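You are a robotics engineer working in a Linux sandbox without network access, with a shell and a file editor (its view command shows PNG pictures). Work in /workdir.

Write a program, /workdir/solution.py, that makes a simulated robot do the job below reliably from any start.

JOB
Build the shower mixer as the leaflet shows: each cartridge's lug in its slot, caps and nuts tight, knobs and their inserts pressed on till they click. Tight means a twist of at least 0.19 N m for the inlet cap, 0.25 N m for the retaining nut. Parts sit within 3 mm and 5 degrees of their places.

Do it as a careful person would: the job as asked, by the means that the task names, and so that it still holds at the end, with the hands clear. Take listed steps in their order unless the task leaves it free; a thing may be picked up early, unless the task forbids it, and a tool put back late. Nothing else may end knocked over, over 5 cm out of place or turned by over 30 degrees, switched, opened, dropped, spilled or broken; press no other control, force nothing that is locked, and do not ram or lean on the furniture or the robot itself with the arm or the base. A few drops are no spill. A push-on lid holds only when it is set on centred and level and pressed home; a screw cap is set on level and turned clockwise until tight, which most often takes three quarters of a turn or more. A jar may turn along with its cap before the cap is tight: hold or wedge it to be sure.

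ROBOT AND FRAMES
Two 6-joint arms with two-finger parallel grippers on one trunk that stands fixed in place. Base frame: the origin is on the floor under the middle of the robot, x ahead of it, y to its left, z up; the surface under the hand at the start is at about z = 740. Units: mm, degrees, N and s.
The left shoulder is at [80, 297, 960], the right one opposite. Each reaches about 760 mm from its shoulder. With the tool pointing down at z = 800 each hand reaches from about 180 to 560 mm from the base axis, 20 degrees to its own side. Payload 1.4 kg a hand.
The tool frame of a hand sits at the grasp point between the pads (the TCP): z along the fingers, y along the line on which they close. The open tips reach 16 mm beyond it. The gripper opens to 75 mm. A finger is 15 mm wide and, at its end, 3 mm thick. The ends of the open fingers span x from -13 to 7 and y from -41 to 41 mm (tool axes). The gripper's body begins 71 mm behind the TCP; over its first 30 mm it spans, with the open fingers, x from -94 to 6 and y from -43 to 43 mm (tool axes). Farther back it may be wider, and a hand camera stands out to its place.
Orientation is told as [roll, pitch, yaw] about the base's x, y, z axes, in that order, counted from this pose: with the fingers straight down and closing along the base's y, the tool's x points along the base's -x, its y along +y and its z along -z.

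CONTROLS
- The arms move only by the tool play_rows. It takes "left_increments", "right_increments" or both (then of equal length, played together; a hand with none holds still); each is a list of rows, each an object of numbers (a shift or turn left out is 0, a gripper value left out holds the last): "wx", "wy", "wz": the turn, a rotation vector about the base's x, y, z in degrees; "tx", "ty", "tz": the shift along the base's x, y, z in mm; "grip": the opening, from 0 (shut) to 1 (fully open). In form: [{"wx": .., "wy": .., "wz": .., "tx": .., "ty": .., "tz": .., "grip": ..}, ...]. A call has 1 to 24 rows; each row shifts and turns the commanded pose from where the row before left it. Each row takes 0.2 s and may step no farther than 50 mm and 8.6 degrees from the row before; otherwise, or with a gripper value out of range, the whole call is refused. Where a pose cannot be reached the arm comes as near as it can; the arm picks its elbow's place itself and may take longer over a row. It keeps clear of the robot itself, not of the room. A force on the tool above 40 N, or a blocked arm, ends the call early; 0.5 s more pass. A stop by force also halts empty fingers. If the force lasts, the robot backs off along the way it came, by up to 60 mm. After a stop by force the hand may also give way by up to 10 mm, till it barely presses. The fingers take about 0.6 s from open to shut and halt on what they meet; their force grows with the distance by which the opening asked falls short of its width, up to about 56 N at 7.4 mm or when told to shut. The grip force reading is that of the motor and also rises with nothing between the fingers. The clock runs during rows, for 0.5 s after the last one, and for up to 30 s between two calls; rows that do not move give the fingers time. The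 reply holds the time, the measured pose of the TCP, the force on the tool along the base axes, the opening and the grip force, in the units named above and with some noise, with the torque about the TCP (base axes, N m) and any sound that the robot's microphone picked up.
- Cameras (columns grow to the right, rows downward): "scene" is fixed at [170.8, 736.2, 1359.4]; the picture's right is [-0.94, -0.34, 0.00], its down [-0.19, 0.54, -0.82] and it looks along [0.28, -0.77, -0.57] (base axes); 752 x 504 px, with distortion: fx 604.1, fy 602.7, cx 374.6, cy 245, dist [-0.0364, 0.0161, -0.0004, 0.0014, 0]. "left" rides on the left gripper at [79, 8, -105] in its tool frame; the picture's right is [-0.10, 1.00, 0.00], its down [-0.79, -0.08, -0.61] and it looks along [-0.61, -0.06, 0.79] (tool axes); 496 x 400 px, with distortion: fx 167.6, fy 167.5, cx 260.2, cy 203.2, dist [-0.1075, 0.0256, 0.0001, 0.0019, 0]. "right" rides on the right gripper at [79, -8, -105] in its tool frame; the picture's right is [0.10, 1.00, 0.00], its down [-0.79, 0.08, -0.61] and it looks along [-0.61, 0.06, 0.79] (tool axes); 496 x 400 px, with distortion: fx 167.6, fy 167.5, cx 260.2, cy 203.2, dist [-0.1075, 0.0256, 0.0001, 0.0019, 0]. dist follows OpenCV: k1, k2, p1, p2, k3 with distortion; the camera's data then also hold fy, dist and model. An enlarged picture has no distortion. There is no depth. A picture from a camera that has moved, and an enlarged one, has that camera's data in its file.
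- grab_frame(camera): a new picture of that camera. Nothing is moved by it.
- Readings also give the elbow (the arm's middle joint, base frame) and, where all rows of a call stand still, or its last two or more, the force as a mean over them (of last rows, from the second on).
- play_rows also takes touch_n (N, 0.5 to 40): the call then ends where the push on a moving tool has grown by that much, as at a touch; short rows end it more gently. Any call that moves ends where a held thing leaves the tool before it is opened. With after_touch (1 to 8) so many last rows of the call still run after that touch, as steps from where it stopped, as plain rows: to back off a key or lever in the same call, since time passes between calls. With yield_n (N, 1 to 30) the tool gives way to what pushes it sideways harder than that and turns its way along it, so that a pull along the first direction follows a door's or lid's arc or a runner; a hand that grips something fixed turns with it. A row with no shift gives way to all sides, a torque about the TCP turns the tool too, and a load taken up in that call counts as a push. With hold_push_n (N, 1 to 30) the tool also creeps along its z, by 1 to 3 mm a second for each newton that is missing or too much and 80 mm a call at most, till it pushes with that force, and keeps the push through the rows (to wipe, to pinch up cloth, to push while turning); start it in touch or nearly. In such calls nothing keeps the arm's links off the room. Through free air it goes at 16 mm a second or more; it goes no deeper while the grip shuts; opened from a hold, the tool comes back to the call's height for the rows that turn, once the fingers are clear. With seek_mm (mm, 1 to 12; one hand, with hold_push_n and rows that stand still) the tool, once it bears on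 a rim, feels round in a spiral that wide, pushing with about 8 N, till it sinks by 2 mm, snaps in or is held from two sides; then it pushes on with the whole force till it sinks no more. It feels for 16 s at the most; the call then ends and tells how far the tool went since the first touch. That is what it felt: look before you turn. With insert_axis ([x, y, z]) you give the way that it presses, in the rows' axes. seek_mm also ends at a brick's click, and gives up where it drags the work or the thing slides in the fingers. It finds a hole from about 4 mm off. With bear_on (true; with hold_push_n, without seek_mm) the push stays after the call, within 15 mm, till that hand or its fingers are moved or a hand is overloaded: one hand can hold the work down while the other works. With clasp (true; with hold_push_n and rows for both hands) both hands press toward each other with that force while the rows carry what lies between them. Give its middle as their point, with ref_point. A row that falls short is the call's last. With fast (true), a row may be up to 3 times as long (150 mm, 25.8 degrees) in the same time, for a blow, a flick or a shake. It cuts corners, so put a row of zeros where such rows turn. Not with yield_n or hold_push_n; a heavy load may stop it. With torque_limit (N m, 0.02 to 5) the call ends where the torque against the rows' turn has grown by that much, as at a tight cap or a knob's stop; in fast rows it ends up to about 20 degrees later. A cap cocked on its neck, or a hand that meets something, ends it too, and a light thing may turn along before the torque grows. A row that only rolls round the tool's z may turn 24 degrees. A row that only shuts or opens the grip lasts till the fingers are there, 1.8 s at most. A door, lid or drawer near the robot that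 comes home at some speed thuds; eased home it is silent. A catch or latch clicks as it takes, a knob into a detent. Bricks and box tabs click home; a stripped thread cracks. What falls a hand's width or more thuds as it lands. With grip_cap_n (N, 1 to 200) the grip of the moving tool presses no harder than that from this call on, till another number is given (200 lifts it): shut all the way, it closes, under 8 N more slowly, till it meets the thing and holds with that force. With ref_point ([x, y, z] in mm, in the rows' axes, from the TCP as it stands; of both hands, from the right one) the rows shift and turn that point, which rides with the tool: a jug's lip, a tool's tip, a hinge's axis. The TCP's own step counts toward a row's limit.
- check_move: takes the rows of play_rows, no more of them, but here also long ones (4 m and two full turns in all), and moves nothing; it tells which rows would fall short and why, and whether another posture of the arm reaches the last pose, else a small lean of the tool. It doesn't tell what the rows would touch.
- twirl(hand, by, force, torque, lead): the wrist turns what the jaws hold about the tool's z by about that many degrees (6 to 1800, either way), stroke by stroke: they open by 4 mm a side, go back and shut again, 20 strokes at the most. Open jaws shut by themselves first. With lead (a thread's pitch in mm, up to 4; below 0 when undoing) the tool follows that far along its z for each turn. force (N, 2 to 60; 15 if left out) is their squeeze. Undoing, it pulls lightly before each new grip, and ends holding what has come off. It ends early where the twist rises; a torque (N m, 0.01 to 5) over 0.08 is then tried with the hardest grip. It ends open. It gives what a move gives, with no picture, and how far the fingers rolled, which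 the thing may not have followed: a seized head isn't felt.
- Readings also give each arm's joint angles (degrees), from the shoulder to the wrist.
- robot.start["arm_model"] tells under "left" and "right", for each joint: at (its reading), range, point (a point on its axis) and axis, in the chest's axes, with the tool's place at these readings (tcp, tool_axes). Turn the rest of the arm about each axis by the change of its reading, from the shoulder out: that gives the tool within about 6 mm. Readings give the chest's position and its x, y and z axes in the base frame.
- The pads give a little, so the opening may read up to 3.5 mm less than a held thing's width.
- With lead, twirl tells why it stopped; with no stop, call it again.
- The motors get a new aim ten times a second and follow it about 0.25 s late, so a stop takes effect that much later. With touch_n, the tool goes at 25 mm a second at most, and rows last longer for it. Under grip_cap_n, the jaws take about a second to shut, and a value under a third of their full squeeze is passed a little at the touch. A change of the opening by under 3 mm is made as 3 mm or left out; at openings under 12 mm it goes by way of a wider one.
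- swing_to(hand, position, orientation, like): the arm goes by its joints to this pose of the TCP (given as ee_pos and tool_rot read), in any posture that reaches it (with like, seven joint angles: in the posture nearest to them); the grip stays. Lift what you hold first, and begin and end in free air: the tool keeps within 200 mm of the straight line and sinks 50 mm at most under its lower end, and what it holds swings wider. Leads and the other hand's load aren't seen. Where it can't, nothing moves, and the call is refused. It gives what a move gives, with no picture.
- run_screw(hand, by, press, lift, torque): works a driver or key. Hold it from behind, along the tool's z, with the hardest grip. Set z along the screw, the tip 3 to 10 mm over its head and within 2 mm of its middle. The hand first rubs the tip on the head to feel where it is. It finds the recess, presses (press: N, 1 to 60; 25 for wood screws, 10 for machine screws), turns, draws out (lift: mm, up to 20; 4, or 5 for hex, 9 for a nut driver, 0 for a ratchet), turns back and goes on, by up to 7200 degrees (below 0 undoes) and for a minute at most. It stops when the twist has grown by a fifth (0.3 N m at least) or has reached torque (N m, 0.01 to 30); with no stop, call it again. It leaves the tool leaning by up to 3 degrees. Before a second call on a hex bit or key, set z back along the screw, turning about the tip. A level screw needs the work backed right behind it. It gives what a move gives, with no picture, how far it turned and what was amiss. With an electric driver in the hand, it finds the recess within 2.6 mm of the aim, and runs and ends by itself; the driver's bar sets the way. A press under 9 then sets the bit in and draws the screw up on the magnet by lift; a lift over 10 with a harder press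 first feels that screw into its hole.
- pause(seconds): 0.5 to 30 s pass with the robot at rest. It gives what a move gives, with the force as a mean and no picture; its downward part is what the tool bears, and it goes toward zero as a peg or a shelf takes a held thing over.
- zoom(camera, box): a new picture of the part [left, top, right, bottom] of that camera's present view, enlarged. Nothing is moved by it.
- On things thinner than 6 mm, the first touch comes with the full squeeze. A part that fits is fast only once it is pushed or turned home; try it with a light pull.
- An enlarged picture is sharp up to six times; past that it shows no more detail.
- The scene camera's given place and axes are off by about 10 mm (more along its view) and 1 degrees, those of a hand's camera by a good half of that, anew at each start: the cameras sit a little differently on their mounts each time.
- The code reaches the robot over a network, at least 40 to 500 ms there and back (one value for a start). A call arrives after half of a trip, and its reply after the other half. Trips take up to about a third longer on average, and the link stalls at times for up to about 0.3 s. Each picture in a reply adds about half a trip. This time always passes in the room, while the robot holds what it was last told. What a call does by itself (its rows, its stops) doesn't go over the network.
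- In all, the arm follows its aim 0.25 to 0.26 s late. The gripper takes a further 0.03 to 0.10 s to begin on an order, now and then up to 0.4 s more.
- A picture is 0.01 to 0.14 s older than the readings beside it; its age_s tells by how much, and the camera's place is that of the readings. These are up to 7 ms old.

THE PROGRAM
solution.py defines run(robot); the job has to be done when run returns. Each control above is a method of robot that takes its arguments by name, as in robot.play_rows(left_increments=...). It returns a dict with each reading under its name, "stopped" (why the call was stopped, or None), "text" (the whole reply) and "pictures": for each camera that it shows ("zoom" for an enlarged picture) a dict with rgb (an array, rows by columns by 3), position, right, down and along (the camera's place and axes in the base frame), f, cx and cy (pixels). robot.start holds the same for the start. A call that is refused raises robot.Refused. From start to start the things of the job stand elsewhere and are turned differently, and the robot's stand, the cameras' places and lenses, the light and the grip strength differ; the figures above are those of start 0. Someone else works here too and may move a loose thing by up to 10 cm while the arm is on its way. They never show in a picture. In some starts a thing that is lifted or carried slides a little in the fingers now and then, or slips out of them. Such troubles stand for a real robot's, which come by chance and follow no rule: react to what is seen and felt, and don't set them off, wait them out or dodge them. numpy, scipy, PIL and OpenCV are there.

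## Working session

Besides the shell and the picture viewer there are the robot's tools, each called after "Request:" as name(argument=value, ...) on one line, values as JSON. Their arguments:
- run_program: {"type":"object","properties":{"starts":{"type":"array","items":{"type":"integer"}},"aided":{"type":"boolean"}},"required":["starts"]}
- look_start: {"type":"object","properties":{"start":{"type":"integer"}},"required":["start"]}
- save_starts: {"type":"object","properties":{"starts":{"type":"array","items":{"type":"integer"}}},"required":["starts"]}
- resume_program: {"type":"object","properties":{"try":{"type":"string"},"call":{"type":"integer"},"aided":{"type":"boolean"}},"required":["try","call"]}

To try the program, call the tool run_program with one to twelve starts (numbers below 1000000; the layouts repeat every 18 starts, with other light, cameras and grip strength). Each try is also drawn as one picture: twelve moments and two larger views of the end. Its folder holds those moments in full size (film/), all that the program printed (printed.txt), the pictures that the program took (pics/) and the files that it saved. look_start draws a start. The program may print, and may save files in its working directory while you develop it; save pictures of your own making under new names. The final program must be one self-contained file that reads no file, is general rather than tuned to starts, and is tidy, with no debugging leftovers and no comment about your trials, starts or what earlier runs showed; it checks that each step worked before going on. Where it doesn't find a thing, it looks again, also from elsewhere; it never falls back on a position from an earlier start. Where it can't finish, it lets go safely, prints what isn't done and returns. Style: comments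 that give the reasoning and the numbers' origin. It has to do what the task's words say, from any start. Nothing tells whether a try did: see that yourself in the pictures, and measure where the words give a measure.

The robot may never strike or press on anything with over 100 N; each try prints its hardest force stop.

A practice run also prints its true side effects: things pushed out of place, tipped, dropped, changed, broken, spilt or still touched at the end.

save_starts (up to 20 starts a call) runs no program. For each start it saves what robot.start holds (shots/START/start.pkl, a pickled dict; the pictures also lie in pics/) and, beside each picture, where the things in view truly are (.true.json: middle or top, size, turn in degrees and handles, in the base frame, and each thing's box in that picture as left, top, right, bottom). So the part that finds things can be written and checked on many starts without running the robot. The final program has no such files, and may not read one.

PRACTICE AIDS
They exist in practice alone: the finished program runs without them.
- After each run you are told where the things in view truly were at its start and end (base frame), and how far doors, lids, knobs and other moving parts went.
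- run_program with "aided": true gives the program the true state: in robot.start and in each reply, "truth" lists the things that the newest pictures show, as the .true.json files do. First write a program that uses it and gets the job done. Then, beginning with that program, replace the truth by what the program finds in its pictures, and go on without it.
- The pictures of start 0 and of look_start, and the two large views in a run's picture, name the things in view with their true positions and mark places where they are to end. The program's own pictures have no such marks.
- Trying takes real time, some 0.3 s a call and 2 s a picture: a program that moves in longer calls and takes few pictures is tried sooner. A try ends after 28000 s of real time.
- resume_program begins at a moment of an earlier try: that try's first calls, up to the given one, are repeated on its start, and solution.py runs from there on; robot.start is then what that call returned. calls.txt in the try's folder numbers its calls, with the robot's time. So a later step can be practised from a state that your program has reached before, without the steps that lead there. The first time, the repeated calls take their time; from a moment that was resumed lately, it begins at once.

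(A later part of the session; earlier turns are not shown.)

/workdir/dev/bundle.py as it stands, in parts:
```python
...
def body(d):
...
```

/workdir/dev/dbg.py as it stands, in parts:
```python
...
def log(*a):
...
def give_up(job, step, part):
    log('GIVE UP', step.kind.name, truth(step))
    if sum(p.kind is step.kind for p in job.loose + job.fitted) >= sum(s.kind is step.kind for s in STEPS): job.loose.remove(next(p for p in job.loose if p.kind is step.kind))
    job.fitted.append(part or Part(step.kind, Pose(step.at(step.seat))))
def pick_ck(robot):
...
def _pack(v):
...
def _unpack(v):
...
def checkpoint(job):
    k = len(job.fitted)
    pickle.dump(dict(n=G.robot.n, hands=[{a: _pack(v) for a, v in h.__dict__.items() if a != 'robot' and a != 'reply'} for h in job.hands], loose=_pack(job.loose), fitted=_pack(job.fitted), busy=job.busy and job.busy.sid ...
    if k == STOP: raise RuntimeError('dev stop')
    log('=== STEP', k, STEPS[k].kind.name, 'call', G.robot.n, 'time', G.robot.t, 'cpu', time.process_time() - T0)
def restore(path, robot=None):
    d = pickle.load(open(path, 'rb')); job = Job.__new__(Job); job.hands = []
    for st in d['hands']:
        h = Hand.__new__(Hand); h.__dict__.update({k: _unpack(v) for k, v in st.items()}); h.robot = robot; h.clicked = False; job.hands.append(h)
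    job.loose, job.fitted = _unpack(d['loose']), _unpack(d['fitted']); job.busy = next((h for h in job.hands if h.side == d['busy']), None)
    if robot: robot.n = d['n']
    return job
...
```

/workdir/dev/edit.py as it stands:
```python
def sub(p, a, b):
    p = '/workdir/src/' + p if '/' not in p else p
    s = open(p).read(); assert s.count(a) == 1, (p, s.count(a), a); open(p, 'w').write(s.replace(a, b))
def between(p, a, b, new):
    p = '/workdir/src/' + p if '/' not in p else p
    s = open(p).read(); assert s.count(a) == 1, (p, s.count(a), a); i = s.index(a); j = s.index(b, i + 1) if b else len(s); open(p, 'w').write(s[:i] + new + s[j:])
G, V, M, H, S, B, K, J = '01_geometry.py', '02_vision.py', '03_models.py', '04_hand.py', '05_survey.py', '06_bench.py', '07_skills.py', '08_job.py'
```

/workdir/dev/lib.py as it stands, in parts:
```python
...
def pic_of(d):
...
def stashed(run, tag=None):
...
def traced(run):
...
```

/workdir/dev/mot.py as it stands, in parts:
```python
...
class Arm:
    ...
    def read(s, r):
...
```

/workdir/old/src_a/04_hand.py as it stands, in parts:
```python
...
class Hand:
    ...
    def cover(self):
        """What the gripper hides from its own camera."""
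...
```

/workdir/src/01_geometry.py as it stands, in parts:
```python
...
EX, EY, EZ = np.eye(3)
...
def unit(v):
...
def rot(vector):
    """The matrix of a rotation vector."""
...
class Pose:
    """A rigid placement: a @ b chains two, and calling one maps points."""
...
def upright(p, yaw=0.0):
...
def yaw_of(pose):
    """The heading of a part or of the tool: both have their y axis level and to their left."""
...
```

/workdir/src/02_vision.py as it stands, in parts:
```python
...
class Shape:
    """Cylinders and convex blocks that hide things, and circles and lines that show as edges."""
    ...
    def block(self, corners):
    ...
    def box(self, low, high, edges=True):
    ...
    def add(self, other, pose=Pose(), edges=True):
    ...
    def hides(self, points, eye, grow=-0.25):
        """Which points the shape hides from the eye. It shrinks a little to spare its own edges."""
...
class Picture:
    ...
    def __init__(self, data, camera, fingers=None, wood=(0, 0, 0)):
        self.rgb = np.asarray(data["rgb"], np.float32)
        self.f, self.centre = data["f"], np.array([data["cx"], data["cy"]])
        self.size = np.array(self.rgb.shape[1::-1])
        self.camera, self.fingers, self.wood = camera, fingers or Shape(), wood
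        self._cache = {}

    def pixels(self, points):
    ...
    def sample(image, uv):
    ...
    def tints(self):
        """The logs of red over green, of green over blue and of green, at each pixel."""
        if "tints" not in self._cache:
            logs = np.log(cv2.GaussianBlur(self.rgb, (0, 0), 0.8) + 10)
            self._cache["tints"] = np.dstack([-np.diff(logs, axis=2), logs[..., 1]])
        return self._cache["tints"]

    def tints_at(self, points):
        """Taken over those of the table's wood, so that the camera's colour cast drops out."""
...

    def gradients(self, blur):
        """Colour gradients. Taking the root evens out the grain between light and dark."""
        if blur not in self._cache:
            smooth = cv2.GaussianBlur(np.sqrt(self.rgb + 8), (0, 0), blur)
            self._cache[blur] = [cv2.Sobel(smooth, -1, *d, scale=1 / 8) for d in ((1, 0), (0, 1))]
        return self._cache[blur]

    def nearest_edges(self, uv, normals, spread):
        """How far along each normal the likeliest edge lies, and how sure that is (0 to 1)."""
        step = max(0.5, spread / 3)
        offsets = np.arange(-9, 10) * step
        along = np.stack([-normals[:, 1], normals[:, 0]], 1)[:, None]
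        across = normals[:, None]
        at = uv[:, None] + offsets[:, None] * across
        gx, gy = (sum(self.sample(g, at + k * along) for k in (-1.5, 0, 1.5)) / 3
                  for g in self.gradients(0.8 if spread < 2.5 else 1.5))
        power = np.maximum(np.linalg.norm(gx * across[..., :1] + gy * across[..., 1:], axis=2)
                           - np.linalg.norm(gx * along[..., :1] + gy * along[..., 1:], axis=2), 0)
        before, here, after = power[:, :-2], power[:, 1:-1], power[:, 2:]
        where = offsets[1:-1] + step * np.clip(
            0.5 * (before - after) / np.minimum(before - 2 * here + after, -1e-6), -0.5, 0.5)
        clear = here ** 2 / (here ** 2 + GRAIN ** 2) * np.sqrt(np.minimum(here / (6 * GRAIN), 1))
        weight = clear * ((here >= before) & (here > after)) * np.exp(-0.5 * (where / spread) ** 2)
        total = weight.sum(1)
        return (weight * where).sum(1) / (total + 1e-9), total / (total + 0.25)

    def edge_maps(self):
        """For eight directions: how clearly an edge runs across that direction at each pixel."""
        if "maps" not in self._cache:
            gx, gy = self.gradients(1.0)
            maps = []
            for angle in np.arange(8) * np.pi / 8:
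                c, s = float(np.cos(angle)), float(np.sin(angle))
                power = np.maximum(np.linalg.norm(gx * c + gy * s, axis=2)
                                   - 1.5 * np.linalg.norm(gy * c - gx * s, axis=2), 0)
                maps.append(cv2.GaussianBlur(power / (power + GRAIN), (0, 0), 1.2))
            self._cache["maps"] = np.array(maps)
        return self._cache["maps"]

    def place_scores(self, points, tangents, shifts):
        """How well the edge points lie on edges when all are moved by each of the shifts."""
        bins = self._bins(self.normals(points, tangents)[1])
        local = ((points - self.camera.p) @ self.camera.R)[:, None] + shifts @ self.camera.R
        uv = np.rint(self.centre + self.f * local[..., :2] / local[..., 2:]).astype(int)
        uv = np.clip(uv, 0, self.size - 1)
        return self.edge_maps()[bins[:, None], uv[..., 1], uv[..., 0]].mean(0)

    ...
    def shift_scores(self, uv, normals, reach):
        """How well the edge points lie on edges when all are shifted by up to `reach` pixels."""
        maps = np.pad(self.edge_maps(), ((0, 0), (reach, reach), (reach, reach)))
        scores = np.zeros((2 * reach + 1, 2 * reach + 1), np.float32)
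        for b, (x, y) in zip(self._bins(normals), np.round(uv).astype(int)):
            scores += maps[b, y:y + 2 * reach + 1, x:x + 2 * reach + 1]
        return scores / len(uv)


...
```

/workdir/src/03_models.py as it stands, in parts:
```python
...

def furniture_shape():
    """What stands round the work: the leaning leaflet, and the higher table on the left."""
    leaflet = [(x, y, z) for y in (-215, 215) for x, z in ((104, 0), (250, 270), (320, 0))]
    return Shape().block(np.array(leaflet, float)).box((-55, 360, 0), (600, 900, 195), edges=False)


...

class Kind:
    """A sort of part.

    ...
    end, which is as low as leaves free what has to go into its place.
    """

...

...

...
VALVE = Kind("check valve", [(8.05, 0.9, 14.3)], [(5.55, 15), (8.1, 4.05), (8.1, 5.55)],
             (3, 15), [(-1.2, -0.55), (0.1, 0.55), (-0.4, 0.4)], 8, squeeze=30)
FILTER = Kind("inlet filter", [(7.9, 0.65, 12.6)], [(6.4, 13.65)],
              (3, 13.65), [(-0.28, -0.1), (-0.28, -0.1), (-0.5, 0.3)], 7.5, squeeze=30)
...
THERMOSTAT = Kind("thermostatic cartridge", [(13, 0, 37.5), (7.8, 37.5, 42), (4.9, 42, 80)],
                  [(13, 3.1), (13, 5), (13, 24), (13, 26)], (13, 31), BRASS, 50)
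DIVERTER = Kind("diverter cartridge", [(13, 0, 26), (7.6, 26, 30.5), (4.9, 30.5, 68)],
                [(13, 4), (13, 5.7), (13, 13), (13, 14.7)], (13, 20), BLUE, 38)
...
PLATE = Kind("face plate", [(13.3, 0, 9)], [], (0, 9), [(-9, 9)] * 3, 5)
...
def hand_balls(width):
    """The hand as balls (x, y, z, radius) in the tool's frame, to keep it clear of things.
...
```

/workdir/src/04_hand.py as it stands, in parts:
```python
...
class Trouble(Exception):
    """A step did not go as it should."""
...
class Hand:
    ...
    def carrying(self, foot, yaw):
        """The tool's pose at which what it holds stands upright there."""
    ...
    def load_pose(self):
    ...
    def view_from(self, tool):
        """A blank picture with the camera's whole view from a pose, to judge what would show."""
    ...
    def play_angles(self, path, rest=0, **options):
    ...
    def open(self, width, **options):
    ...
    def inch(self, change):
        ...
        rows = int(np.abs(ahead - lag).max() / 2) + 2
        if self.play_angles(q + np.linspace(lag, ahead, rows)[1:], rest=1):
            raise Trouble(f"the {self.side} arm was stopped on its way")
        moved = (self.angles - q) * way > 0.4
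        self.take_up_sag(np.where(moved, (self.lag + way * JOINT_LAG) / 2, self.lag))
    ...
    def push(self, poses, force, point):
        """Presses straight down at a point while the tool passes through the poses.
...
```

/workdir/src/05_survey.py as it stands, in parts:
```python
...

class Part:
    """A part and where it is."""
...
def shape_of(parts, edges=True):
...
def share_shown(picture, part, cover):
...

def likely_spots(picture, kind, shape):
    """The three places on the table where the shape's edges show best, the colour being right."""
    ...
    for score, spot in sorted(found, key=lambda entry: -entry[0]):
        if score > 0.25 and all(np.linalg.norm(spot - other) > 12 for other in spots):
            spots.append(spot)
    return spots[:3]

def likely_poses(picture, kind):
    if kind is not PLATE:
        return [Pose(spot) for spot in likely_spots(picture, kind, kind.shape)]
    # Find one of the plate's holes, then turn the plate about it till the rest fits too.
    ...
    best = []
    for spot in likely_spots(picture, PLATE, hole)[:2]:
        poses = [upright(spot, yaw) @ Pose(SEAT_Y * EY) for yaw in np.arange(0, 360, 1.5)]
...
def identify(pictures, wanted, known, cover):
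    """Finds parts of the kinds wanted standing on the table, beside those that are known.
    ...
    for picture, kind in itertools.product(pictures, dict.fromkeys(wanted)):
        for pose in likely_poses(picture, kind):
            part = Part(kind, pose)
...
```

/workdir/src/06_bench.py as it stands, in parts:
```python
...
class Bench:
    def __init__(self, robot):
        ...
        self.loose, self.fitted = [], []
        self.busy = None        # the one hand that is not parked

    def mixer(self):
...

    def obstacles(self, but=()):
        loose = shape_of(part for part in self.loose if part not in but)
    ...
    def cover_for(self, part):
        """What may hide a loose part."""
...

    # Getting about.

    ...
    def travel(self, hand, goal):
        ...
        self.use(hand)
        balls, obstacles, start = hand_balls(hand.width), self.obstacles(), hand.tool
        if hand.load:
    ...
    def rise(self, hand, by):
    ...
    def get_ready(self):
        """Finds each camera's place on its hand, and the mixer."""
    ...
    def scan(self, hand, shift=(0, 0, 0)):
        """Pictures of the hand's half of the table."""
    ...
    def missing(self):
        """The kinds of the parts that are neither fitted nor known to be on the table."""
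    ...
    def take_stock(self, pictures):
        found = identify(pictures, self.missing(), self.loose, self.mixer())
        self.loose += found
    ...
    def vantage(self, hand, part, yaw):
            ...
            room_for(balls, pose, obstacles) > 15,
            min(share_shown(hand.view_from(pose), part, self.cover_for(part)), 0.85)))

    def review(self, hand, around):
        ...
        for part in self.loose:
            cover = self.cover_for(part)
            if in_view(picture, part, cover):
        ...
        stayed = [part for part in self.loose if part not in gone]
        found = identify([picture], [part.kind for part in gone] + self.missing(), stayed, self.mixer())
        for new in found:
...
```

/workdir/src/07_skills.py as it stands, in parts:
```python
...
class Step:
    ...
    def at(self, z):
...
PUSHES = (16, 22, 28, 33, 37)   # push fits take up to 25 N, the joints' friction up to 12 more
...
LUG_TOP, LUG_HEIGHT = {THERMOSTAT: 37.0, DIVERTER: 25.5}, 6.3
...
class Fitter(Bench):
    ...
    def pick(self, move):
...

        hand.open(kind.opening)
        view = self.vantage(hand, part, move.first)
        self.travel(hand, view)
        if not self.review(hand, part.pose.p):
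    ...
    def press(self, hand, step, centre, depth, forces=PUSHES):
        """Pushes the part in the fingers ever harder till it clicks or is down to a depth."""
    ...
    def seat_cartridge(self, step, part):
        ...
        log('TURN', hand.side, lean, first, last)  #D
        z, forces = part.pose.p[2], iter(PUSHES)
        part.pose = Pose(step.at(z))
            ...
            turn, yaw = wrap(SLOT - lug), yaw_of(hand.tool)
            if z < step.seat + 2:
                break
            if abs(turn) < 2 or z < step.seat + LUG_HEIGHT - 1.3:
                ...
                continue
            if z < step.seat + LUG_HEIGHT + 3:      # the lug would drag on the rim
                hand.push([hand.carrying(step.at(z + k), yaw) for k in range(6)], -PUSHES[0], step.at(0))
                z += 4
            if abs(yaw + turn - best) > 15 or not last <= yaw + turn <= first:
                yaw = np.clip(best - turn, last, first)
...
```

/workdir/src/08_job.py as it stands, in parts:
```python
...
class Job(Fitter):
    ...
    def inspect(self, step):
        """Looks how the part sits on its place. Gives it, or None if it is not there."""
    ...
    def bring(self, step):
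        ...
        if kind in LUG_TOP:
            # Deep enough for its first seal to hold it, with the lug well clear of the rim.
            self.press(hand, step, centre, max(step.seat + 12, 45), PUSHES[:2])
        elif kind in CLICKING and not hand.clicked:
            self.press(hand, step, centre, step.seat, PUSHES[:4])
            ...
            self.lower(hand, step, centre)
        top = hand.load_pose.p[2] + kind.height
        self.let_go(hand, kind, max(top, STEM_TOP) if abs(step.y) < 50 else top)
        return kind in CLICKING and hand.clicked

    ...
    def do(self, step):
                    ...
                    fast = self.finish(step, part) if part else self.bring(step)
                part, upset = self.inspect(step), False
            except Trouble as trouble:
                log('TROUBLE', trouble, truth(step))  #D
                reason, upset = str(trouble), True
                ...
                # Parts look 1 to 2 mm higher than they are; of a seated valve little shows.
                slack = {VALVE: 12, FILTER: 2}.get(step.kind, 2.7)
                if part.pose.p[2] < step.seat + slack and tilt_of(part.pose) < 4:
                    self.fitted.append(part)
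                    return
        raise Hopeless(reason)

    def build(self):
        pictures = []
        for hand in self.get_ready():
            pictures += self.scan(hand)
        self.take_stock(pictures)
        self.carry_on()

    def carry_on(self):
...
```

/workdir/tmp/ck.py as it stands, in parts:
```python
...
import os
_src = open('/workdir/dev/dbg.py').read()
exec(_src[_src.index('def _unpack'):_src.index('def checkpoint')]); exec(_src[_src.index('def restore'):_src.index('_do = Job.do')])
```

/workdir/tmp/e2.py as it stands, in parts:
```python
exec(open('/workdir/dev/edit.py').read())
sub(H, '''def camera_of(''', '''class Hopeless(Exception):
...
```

View /workdir/tmp/m.png

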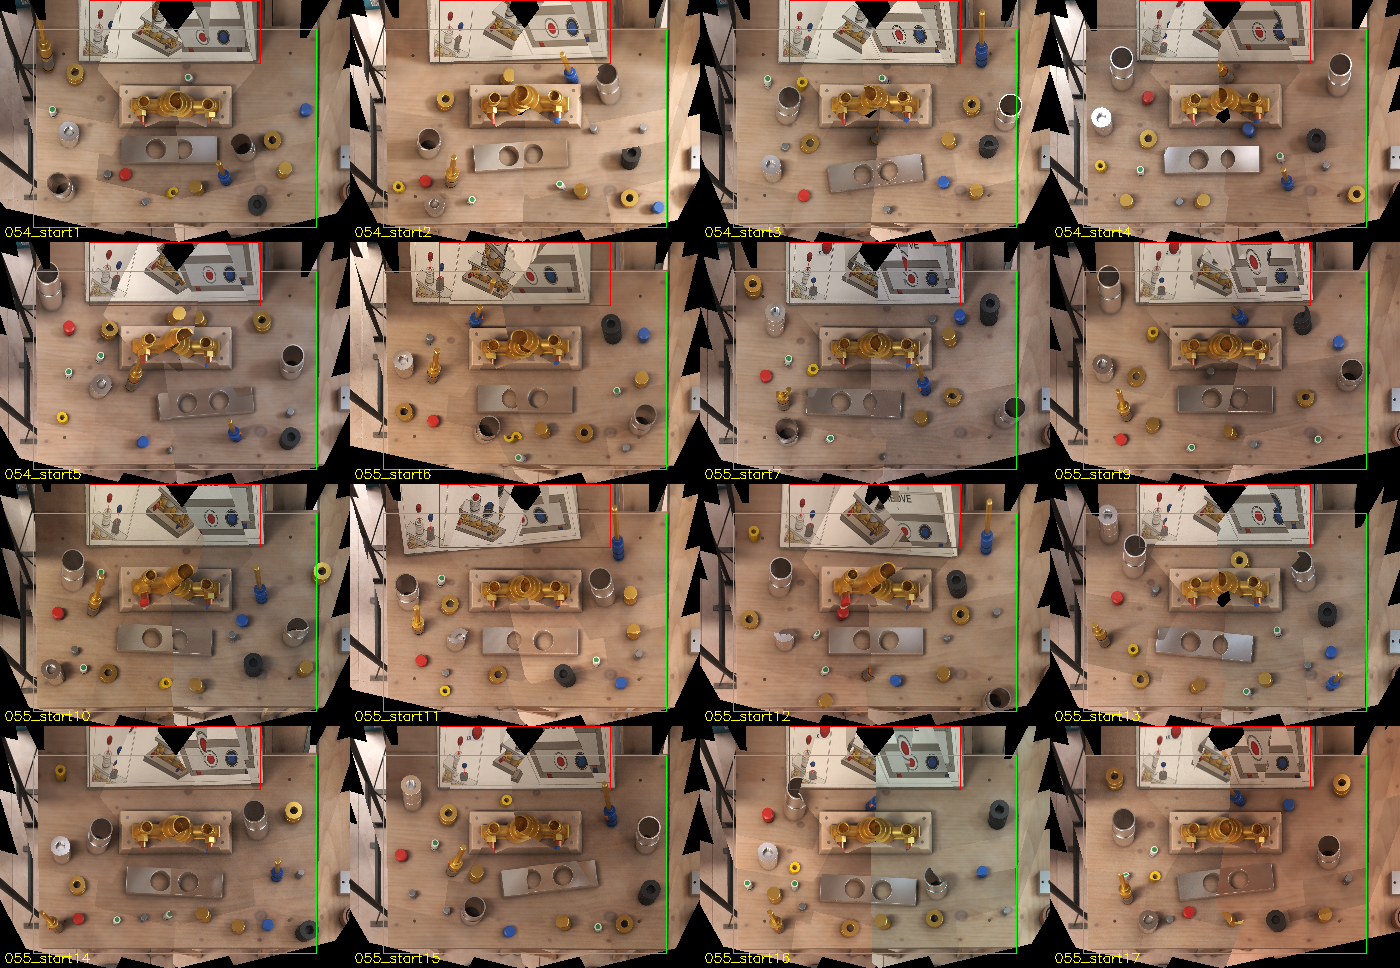

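```bash
cd /workdir && cat > tmp/t65.py <<'EOF'
exec(open('/workdir/dev/lib.py').read())
for s in (6,7,9,15,16,17):
    F=np.array([np.linalg.norm(r[('left' if 'left_increments' in k else 'right')+'_wrist_force']) for n,names,k,r in traced('055_start%d'%s) if 'inch' in names or 'go' in names])
    print(s,len(F),np.percentile(F,[50,90,99]),np.sort(F)[-10:].round())
st=pickle.load(open('shots/0/start.pkl','rb')); print(st['arm_model']['left']['range'])
def find_leaflet(pictures):
    up = unit(np.array([145.0, 0, 266]))
    foot = [(np.array([0, y, 0]), up) for y in range(-195, 196, 15)]
    sides = [(side * 205 * EY + k * up, -side * EY) for side in (1, -1) for k in range(10, 70, 5)]
    points, inward = map(np.array, zip(*foot, *sides))
    shifts = np.mgrid[77:138:3, -120:121:3, 0:1].reshape(3, -1).T
    best = (-np.inf, None)
    for yaw in range(-8, 9, 2):
        turn, scores = rot(yaw * EZ), np.zeros(len(shifts))
        for picture in pictures:
            inside, outside = (((points + way * 3 * inward) @ turn.T)[:, None] + shifts for way in (1, -1))
            paler = (picture.tints_at(inside) - picture.tints_at(outside)) @ (-1, -1, 1)
            uv = picture.pixels(inside)
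            scores += (np.clip(paler, -0.3, 0.3) * np.all((uv > 0) & (uv < picture.size), axis=-1)).sum(0)
        if scores.max() > best[0]:
            best = (scores.max(), upright(shifts[scores.argmax()], yaw))
    return best
for r in ['054_start%d'%s for s in range(6)]+['055_start%d'%s for s in (6,7,9,10,11,12,13,14,15,16,17)]:
    pics=[pic_of(d) for d in stashed(r,'scan')[:14]]; t=time.time()
    s,p=find_leaflet([pics[i] for i in (4,5,6,11,12,13)]); print(r,round(s,1),p.p,round(yaw_of(p)),round(time.time()-t,1))
EOF
python3 tmp/t65.py
```

```text
6 478 [1.23 2.21 3.13] [3. 3. 3. 3. 3. 3. 3. 3. 4. 4.]
7 419 [1.27 2.31 3.28] [3. 3. 3. 3. 3. 3. 3. 4. 4. 4.]
9 482 [1.21 2.31 3.66] [3. 3. 3. 4. 4. 4. 4. 4. 4. 4.]
15 512 [ 1.24  2.44 33.57] [31. 31. 32. 32. 34. 35. 35. 38. 38. 40.]
16 564 [ 1.32  2.29 21.44] [ 5. 10. 15. 20. 23. 25. 30. 33. 35. 39.]
17 496 [1.23 2.42 4.26] [3. 4. 4. 4. 4. 4. 4. 4. 5. 5.]
[[-148.0, 173.0], [-88.0, 118.0], [0.0, 0.0], [2.0, 175.0], [-88.0, 88.0], [2.0, 178.0], [-118.0, 118.0]]
054_start0 27.0 [116.   9.   0.] -2 0.6
054_start1 26.4 [113.  24.   0.] 0 0.6
054_start2 25.4 [116.   6.   0.] 2 0.6
054_start3 27.1 [110.   9.   0.] -2 0.6
054_start4 26.0 [113.  -9.   0.] 0 0.5
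054_start5 25.9 [119.  -3.   0.] 0 0.6
055_start6 27.3 [113.  63.   0.] 0 0.6
055_start7 26.8 [113. -12.   0.] 0 0.6
055_start9 25.6 [119.  -9.   0.] 0 0.6
055_start10 26.8 [116. -12.   0.] 0 0.6
055_start11 29.7 [110.  84.   0.] 6 0.6
055_start12 27.8 [98.  6.  0.] -4 0.6
055_start13 26.4 [116.   6.   0.] 0 0.6
055_start14 26.3 [119.  -9.   0.] 2 0.6
055_start15 28.5 [113.   3.   0.] 0 0.6
055_start16 24.8 [113.  -9.   0.] 0 0.6
055_start17 27.2 [116.   6.   0.] 0 0.6
```

```bash
cd /workdir && cat > tmp/e3.py <<'EOF'
exec(open('/workdir/dev/edit.py').read())
# memory
sub(V, 'self.rgb = np.asarray(data["rgb"], np.float32)', 'self.rgb = np.asarray(data["rgb"])')
sub(V, 'cv2.GaussianBlur(self.rgb, (0, 0), 0.8) + 10', 'cv2.GaussianBlur(np.float32(self.rgb), (0, 0), 0.8) + 10')
between(V, "    def gradients(self, blur):", "    def nearest_edges", '''    def gradients(self, blur):
        """Colour gradients. Taking the root evens out the grain between light and dark."""
        smooth = cv2.GaussianBlur(np.sqrt(np.float32(self.rgb) + 8), (0, 0), blur)
        return [cv2.Sobel(smooth, -1, *order, scale=1 / 8) for order in ((1, 0), (0, 1))]

    def gradients_at(self, uv, blur):
        if blur not in self._cache:     # kept as thousandths: a survey holds many pictures
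            self._cache[blur] = [np.int16(1000 * image) for image in self.gradients(blur)]
        return np.array([self.sample(image, uv) for image in self._cache[blur]]) / 1000

''')
sub(V, '''        gx, gy = (sum(self.sample(g, at + k * along) for k in (-1.5, 0, 1.5)) / 3
                  for g in self.gradients(0.8 if spread < 2.5 else 1.5))
''', '''        blur = 0.8 if spread < 2.5 else 1.5
        gx, gy = sum(self.gradients_at(at + k * along, blur) for k in (-1.5, 0, 1.5)) / 3
''')
sub(V, '''"""For eight directions: how clearly an edge runs across that direction at each pixel."""''', '''"""For eight directions: how clearly (0 to 255) an edge runs across it at each pixel."""''')
sub(V, 'self._cache["maps"] = np.array(maps)', 'self._cache["maps"] = np.uint8(255 * np.array(maps))')
sub(V, 'uv[..., 1], uv[..., 0]].mean(0)', 'uv[..., 1], uv[..., 0]].mean(0) / 255')
sub(V, 'return scores / len(uv)', 'return scores / len(uv) / 255')
# leaflet
between(M, "def furniture_shape():", "class Kind:", '''# The leaflet leans back behind the body. These are its corners, from the middle of its foot.
LEAFLET_HALF, LEAFLET_TOP = 205, np.array([145.0, 0, 266])
LEAFLET = Shape().block(np.array([corner + side * (LEAFLET_HALF + 6) * EY for side in (1, -1)
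                                  for corner in (-8 * EX, LEAFLET_TOP - 8 * EX, 210 * EX)]))
HIGH_TABLE = Shape().box((-55, 360, 0), (600, 900, 195), edges=False)       # it stands on the left


def on_table(points, margin=0.0):
    """Whether points lie on the table's top, and not under the body."""
    x, y = points[..., 0], np.abs(points[..., 1])
    return ((x > -285 + margin) & (x < 190) & (y < 340 - margin)
            & ((np.abs(x - 2) > 48 + margin) | (y > 137 + margin)))


''')
sub(S, '''class Part:''', '''def find_leaflet(pictures):
    """The pose of the leaflet's foot: inside its outline the paper is paler than what is outside."""
    up = unit(LEAFLET_TOP)
    outline = [(y * EY, up) for y in range(-195, 196, 15)]
    outline += [(side * LEAFLET_HALF * EY + k * up, -side * EY)
                for side in (1, -1) for k in range(10, 70, 5)]
    points, inward = map(np.array, zip(*outline))
    shifts = np.mgrid[77:138:3, -120:121:3, 0:1].reshape(3, -1).T
    best = (-np.inf, None)
    for yaw in range(-10, 11, 2):
        inside, outside = (upright(np.zeros(3), yaw)(points + way * inward)[:, None] + shifts
                           for way in (3, -3))
        scores = np.zeros(len(shifts))
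        for picture in pictures:
            paler = (picture.tints_at(inside) - picture.tints_at(outside)) @ (-1, -1, 1)
            shown = np.all(np.abs(picture.pixels(inside) - picture.size / 2) < picture.size / 2, -1)
            scores += (np.clip(paler, -0.3, 0.3) * shown).sum(0)
        if scores.max() > best[0]:
            best = (scores.max(), upright(shifts[scores.argmax()], yaw))
    log('leaflet', best[0], best[1].p, yaw_of(best[1]))  #D
    return best[1]


class Part:''')
sub(S, "def likely_spots(picture, kind, shape):", "def likely_spots(picture, kind, shape, cover):")
sub(S, '''        if score > 0.25 and all(np.linalg.norm(spot - other) > 12 for other in spots):
''', '''        if (score > 0.25 and all(np.linalg.norm(spot - other) > 12 for other in spots)
                and not cover.hides(np.array([spot + kind.height * EZ]), eye)[0]):
''')
sub(S, "def likely_poses(picture, kind):", "def likely_poses(picture, kind, cover):")
sub(S, "likely_spots(picture, kind, kind.shape)]", "likely_spots(picture, kind, kind.shape, cover)]")
sub(S, "likely_spots(picture, PLATE, hole)[:2]", "likely_spots(picture, PLATE, hole, cover)[:2]")
sub(S, "for pose in likely_poses(picture, kind):", "for pose in likely_poses(picture, kind, cover):")
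sub(B, '''        self.busy = None        # the one hand that is not parked
''', '''        self.unfinished = []    # the part that is on the mixer but not yet home, if there is one
        self.leaflet = Pose(110 * EX)
        self.busy = None        # the one hand that is not parked
''')
between(B, "    def obstacles(self, but=()):", "    # Getting about.", '''    def scenery(self):
        """What stands fixed, and may hide loose parts."""
        return self.mixer().add(LEAFLET, self.leaflet).add(HIGH_TABLE)

    def obstacles(self, but=()):
        return self.scenery().add(shape_of(part for part in self.loose if part not in but))

''')
sub(B, "balls, obstacles, start = hand_balls(hand.width), self.obstacles(), hand.tool", '''balls, start = hand_balls(hand.width), hand.tool
        obstacles = self.obstacles().add(shape_of(self.unfinished))''')
sub(B, "identify(pictures, self.missing(), self.loose, self.mixer())", "identify(pictures, self.missing(), self.loose, self.scenery())")
sub(B, "+ self.missing(), stayed, self.mixer())", "+ self.missing(), stayed, self.scenery())")
sub(B, "share_shown(hand.view_from(pose), part, self.cover_for(part))", "share_shown(hand.view_from(pose), part, self.obstacles([part]))")
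sub(B, "cover = self.cover_for(part)", "cover = self.obstacles([part])")
sub(K, "cover = self.cover_for(part)", "cover = self.obstacles([part])")
sub(J, '''    def build(self):
        pictures = []
        for hand in self.get_ready():
            pictures += self.scan(hand)
        self.take_stock(pictures)
        self.carry_on()
''', '''    def survey(self):
        pictures = [picture for hand in self.get_ready() for picture in self.scan(hand)]
        self.leaflet = find_leaflet(pictures)
        self.take_stock(pictures)

    def build(self):
        self.survey()
        self.carry_on()
''')
# unfinished part
sub(J, '''        top = hand.load_pose.p[2] + kind.height
''', '''        top = hand.load_pose.p[2] + kind.height
        self.unfinished = [Part(kind, hand.load_pose)]
''')
sub(J, '''                part, upset = self.inspect(step), False
''', '''                part, upset = self.inspect(step), False
                self.unfinished = [part] if part else []
''')
sub(J, '''                    self.fitted.append(part)
''', '''                    self.fitted.append(self.unfinished.pop())
''')
sub(J, "slack = {VALVE: 12, FILTER: 2}.get(step.kind, 2.7)", "slack = {VALVE: 12, FILTER: 2, THERMOSTAT: 3.2, DIVERTER: 3.2}.get(step.kind, 2.7)")
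sub(K, '''        hand.open(kind.opening)
        hand.load = None
''', '''        if hand.width < 5:      # shut tips may have sunk into a bore, where opening wedges them
            self.rise(hand, 16)
        hand.open(kind.opening)
        hand.load = None
''')
# cartridges
sub(K, '''            if z < step.seat + LUG_HEIGHT + 3:      # the lug would drag on the rim
                hand.push([hand.carrying(step.at(z + k), yaw) for k in range(6)], -PUSHES[0], step.at(0))
                z += 4
''', '''            z = max(z, step.seat + LUG_HEIGHT + 4)      # so as not to drag the lug over the rim
''')
sub(K, "            if z < step.seat + 2:\n", "            if z < step.seat + 3.2:\n")
sub(K, "iter(PUSHES)", "iter(PUSHES[1:])")
sub(J, '''            # Deep enough for its first seal to hold it, with the lug well clear of the rim.
            self.press(hand, step, centre, max(step.seat + 12, 45), PUSHES[:2])
''', '''            # Only so deep that its first seal holds it. Each newton too many takes the soft arm
            # 6 mm further, and the lug is to stay clear of the rim.
            self.press(hand, step, centre, 50, range(6, 27, 2))
''')
sub(H, '''        if self.play_angles(q + np.linspace(lag, ahead, rows)[1:], rest=1):
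            raise Trouble(f"the {self.side} arm was stopped on its way")
''', '''        stopped = self.play_angles(q + np.linspace(lag, ahead, rows)[1:], rest=1)
        if stopped or np.linalg.norm(self.force) > 15:      # friction alone reads up to 5 N
            self.command = self.reading
            raise Trouble(f"something is in the way of the {self.side} hand")
''')
sub('/workdir/dev/dbg.py', "fitted=_pack(job.fitted), busy", "fitted=_pack(job.fitted), leaflet=_pack(job.leaflet), busy")
sub('/workdir/dev/dbg.py', "    job.loose, job.fitted = _unpack", "    job.unfinished, job.leaflet = [], _unpack(d.get('leaflet', Pose(110 * EX)))\n    job.loose, job.fitted = _unpack")
sub('/workdir/dev/dbg.py', "    job.fitted.append(part or", "    job.unfinished = []; job.fitted.append(part or")
EOF
grep -n "cover_for" src/*.py; python3 tmp/e3.py; grep -n "cover_for" src/*.py
```

```text
src/06_bench.py:41:    def cover_for(self, part):
src/06_bench.py:169:            min(share_shown(hand.view_from(pose), part, self.cover_for(part)), 0.85)))
src/06_bench.py:182:            cover = self.cover_for(part)
src/07_skills.py:66:        cover = self.cover_for(part)
```

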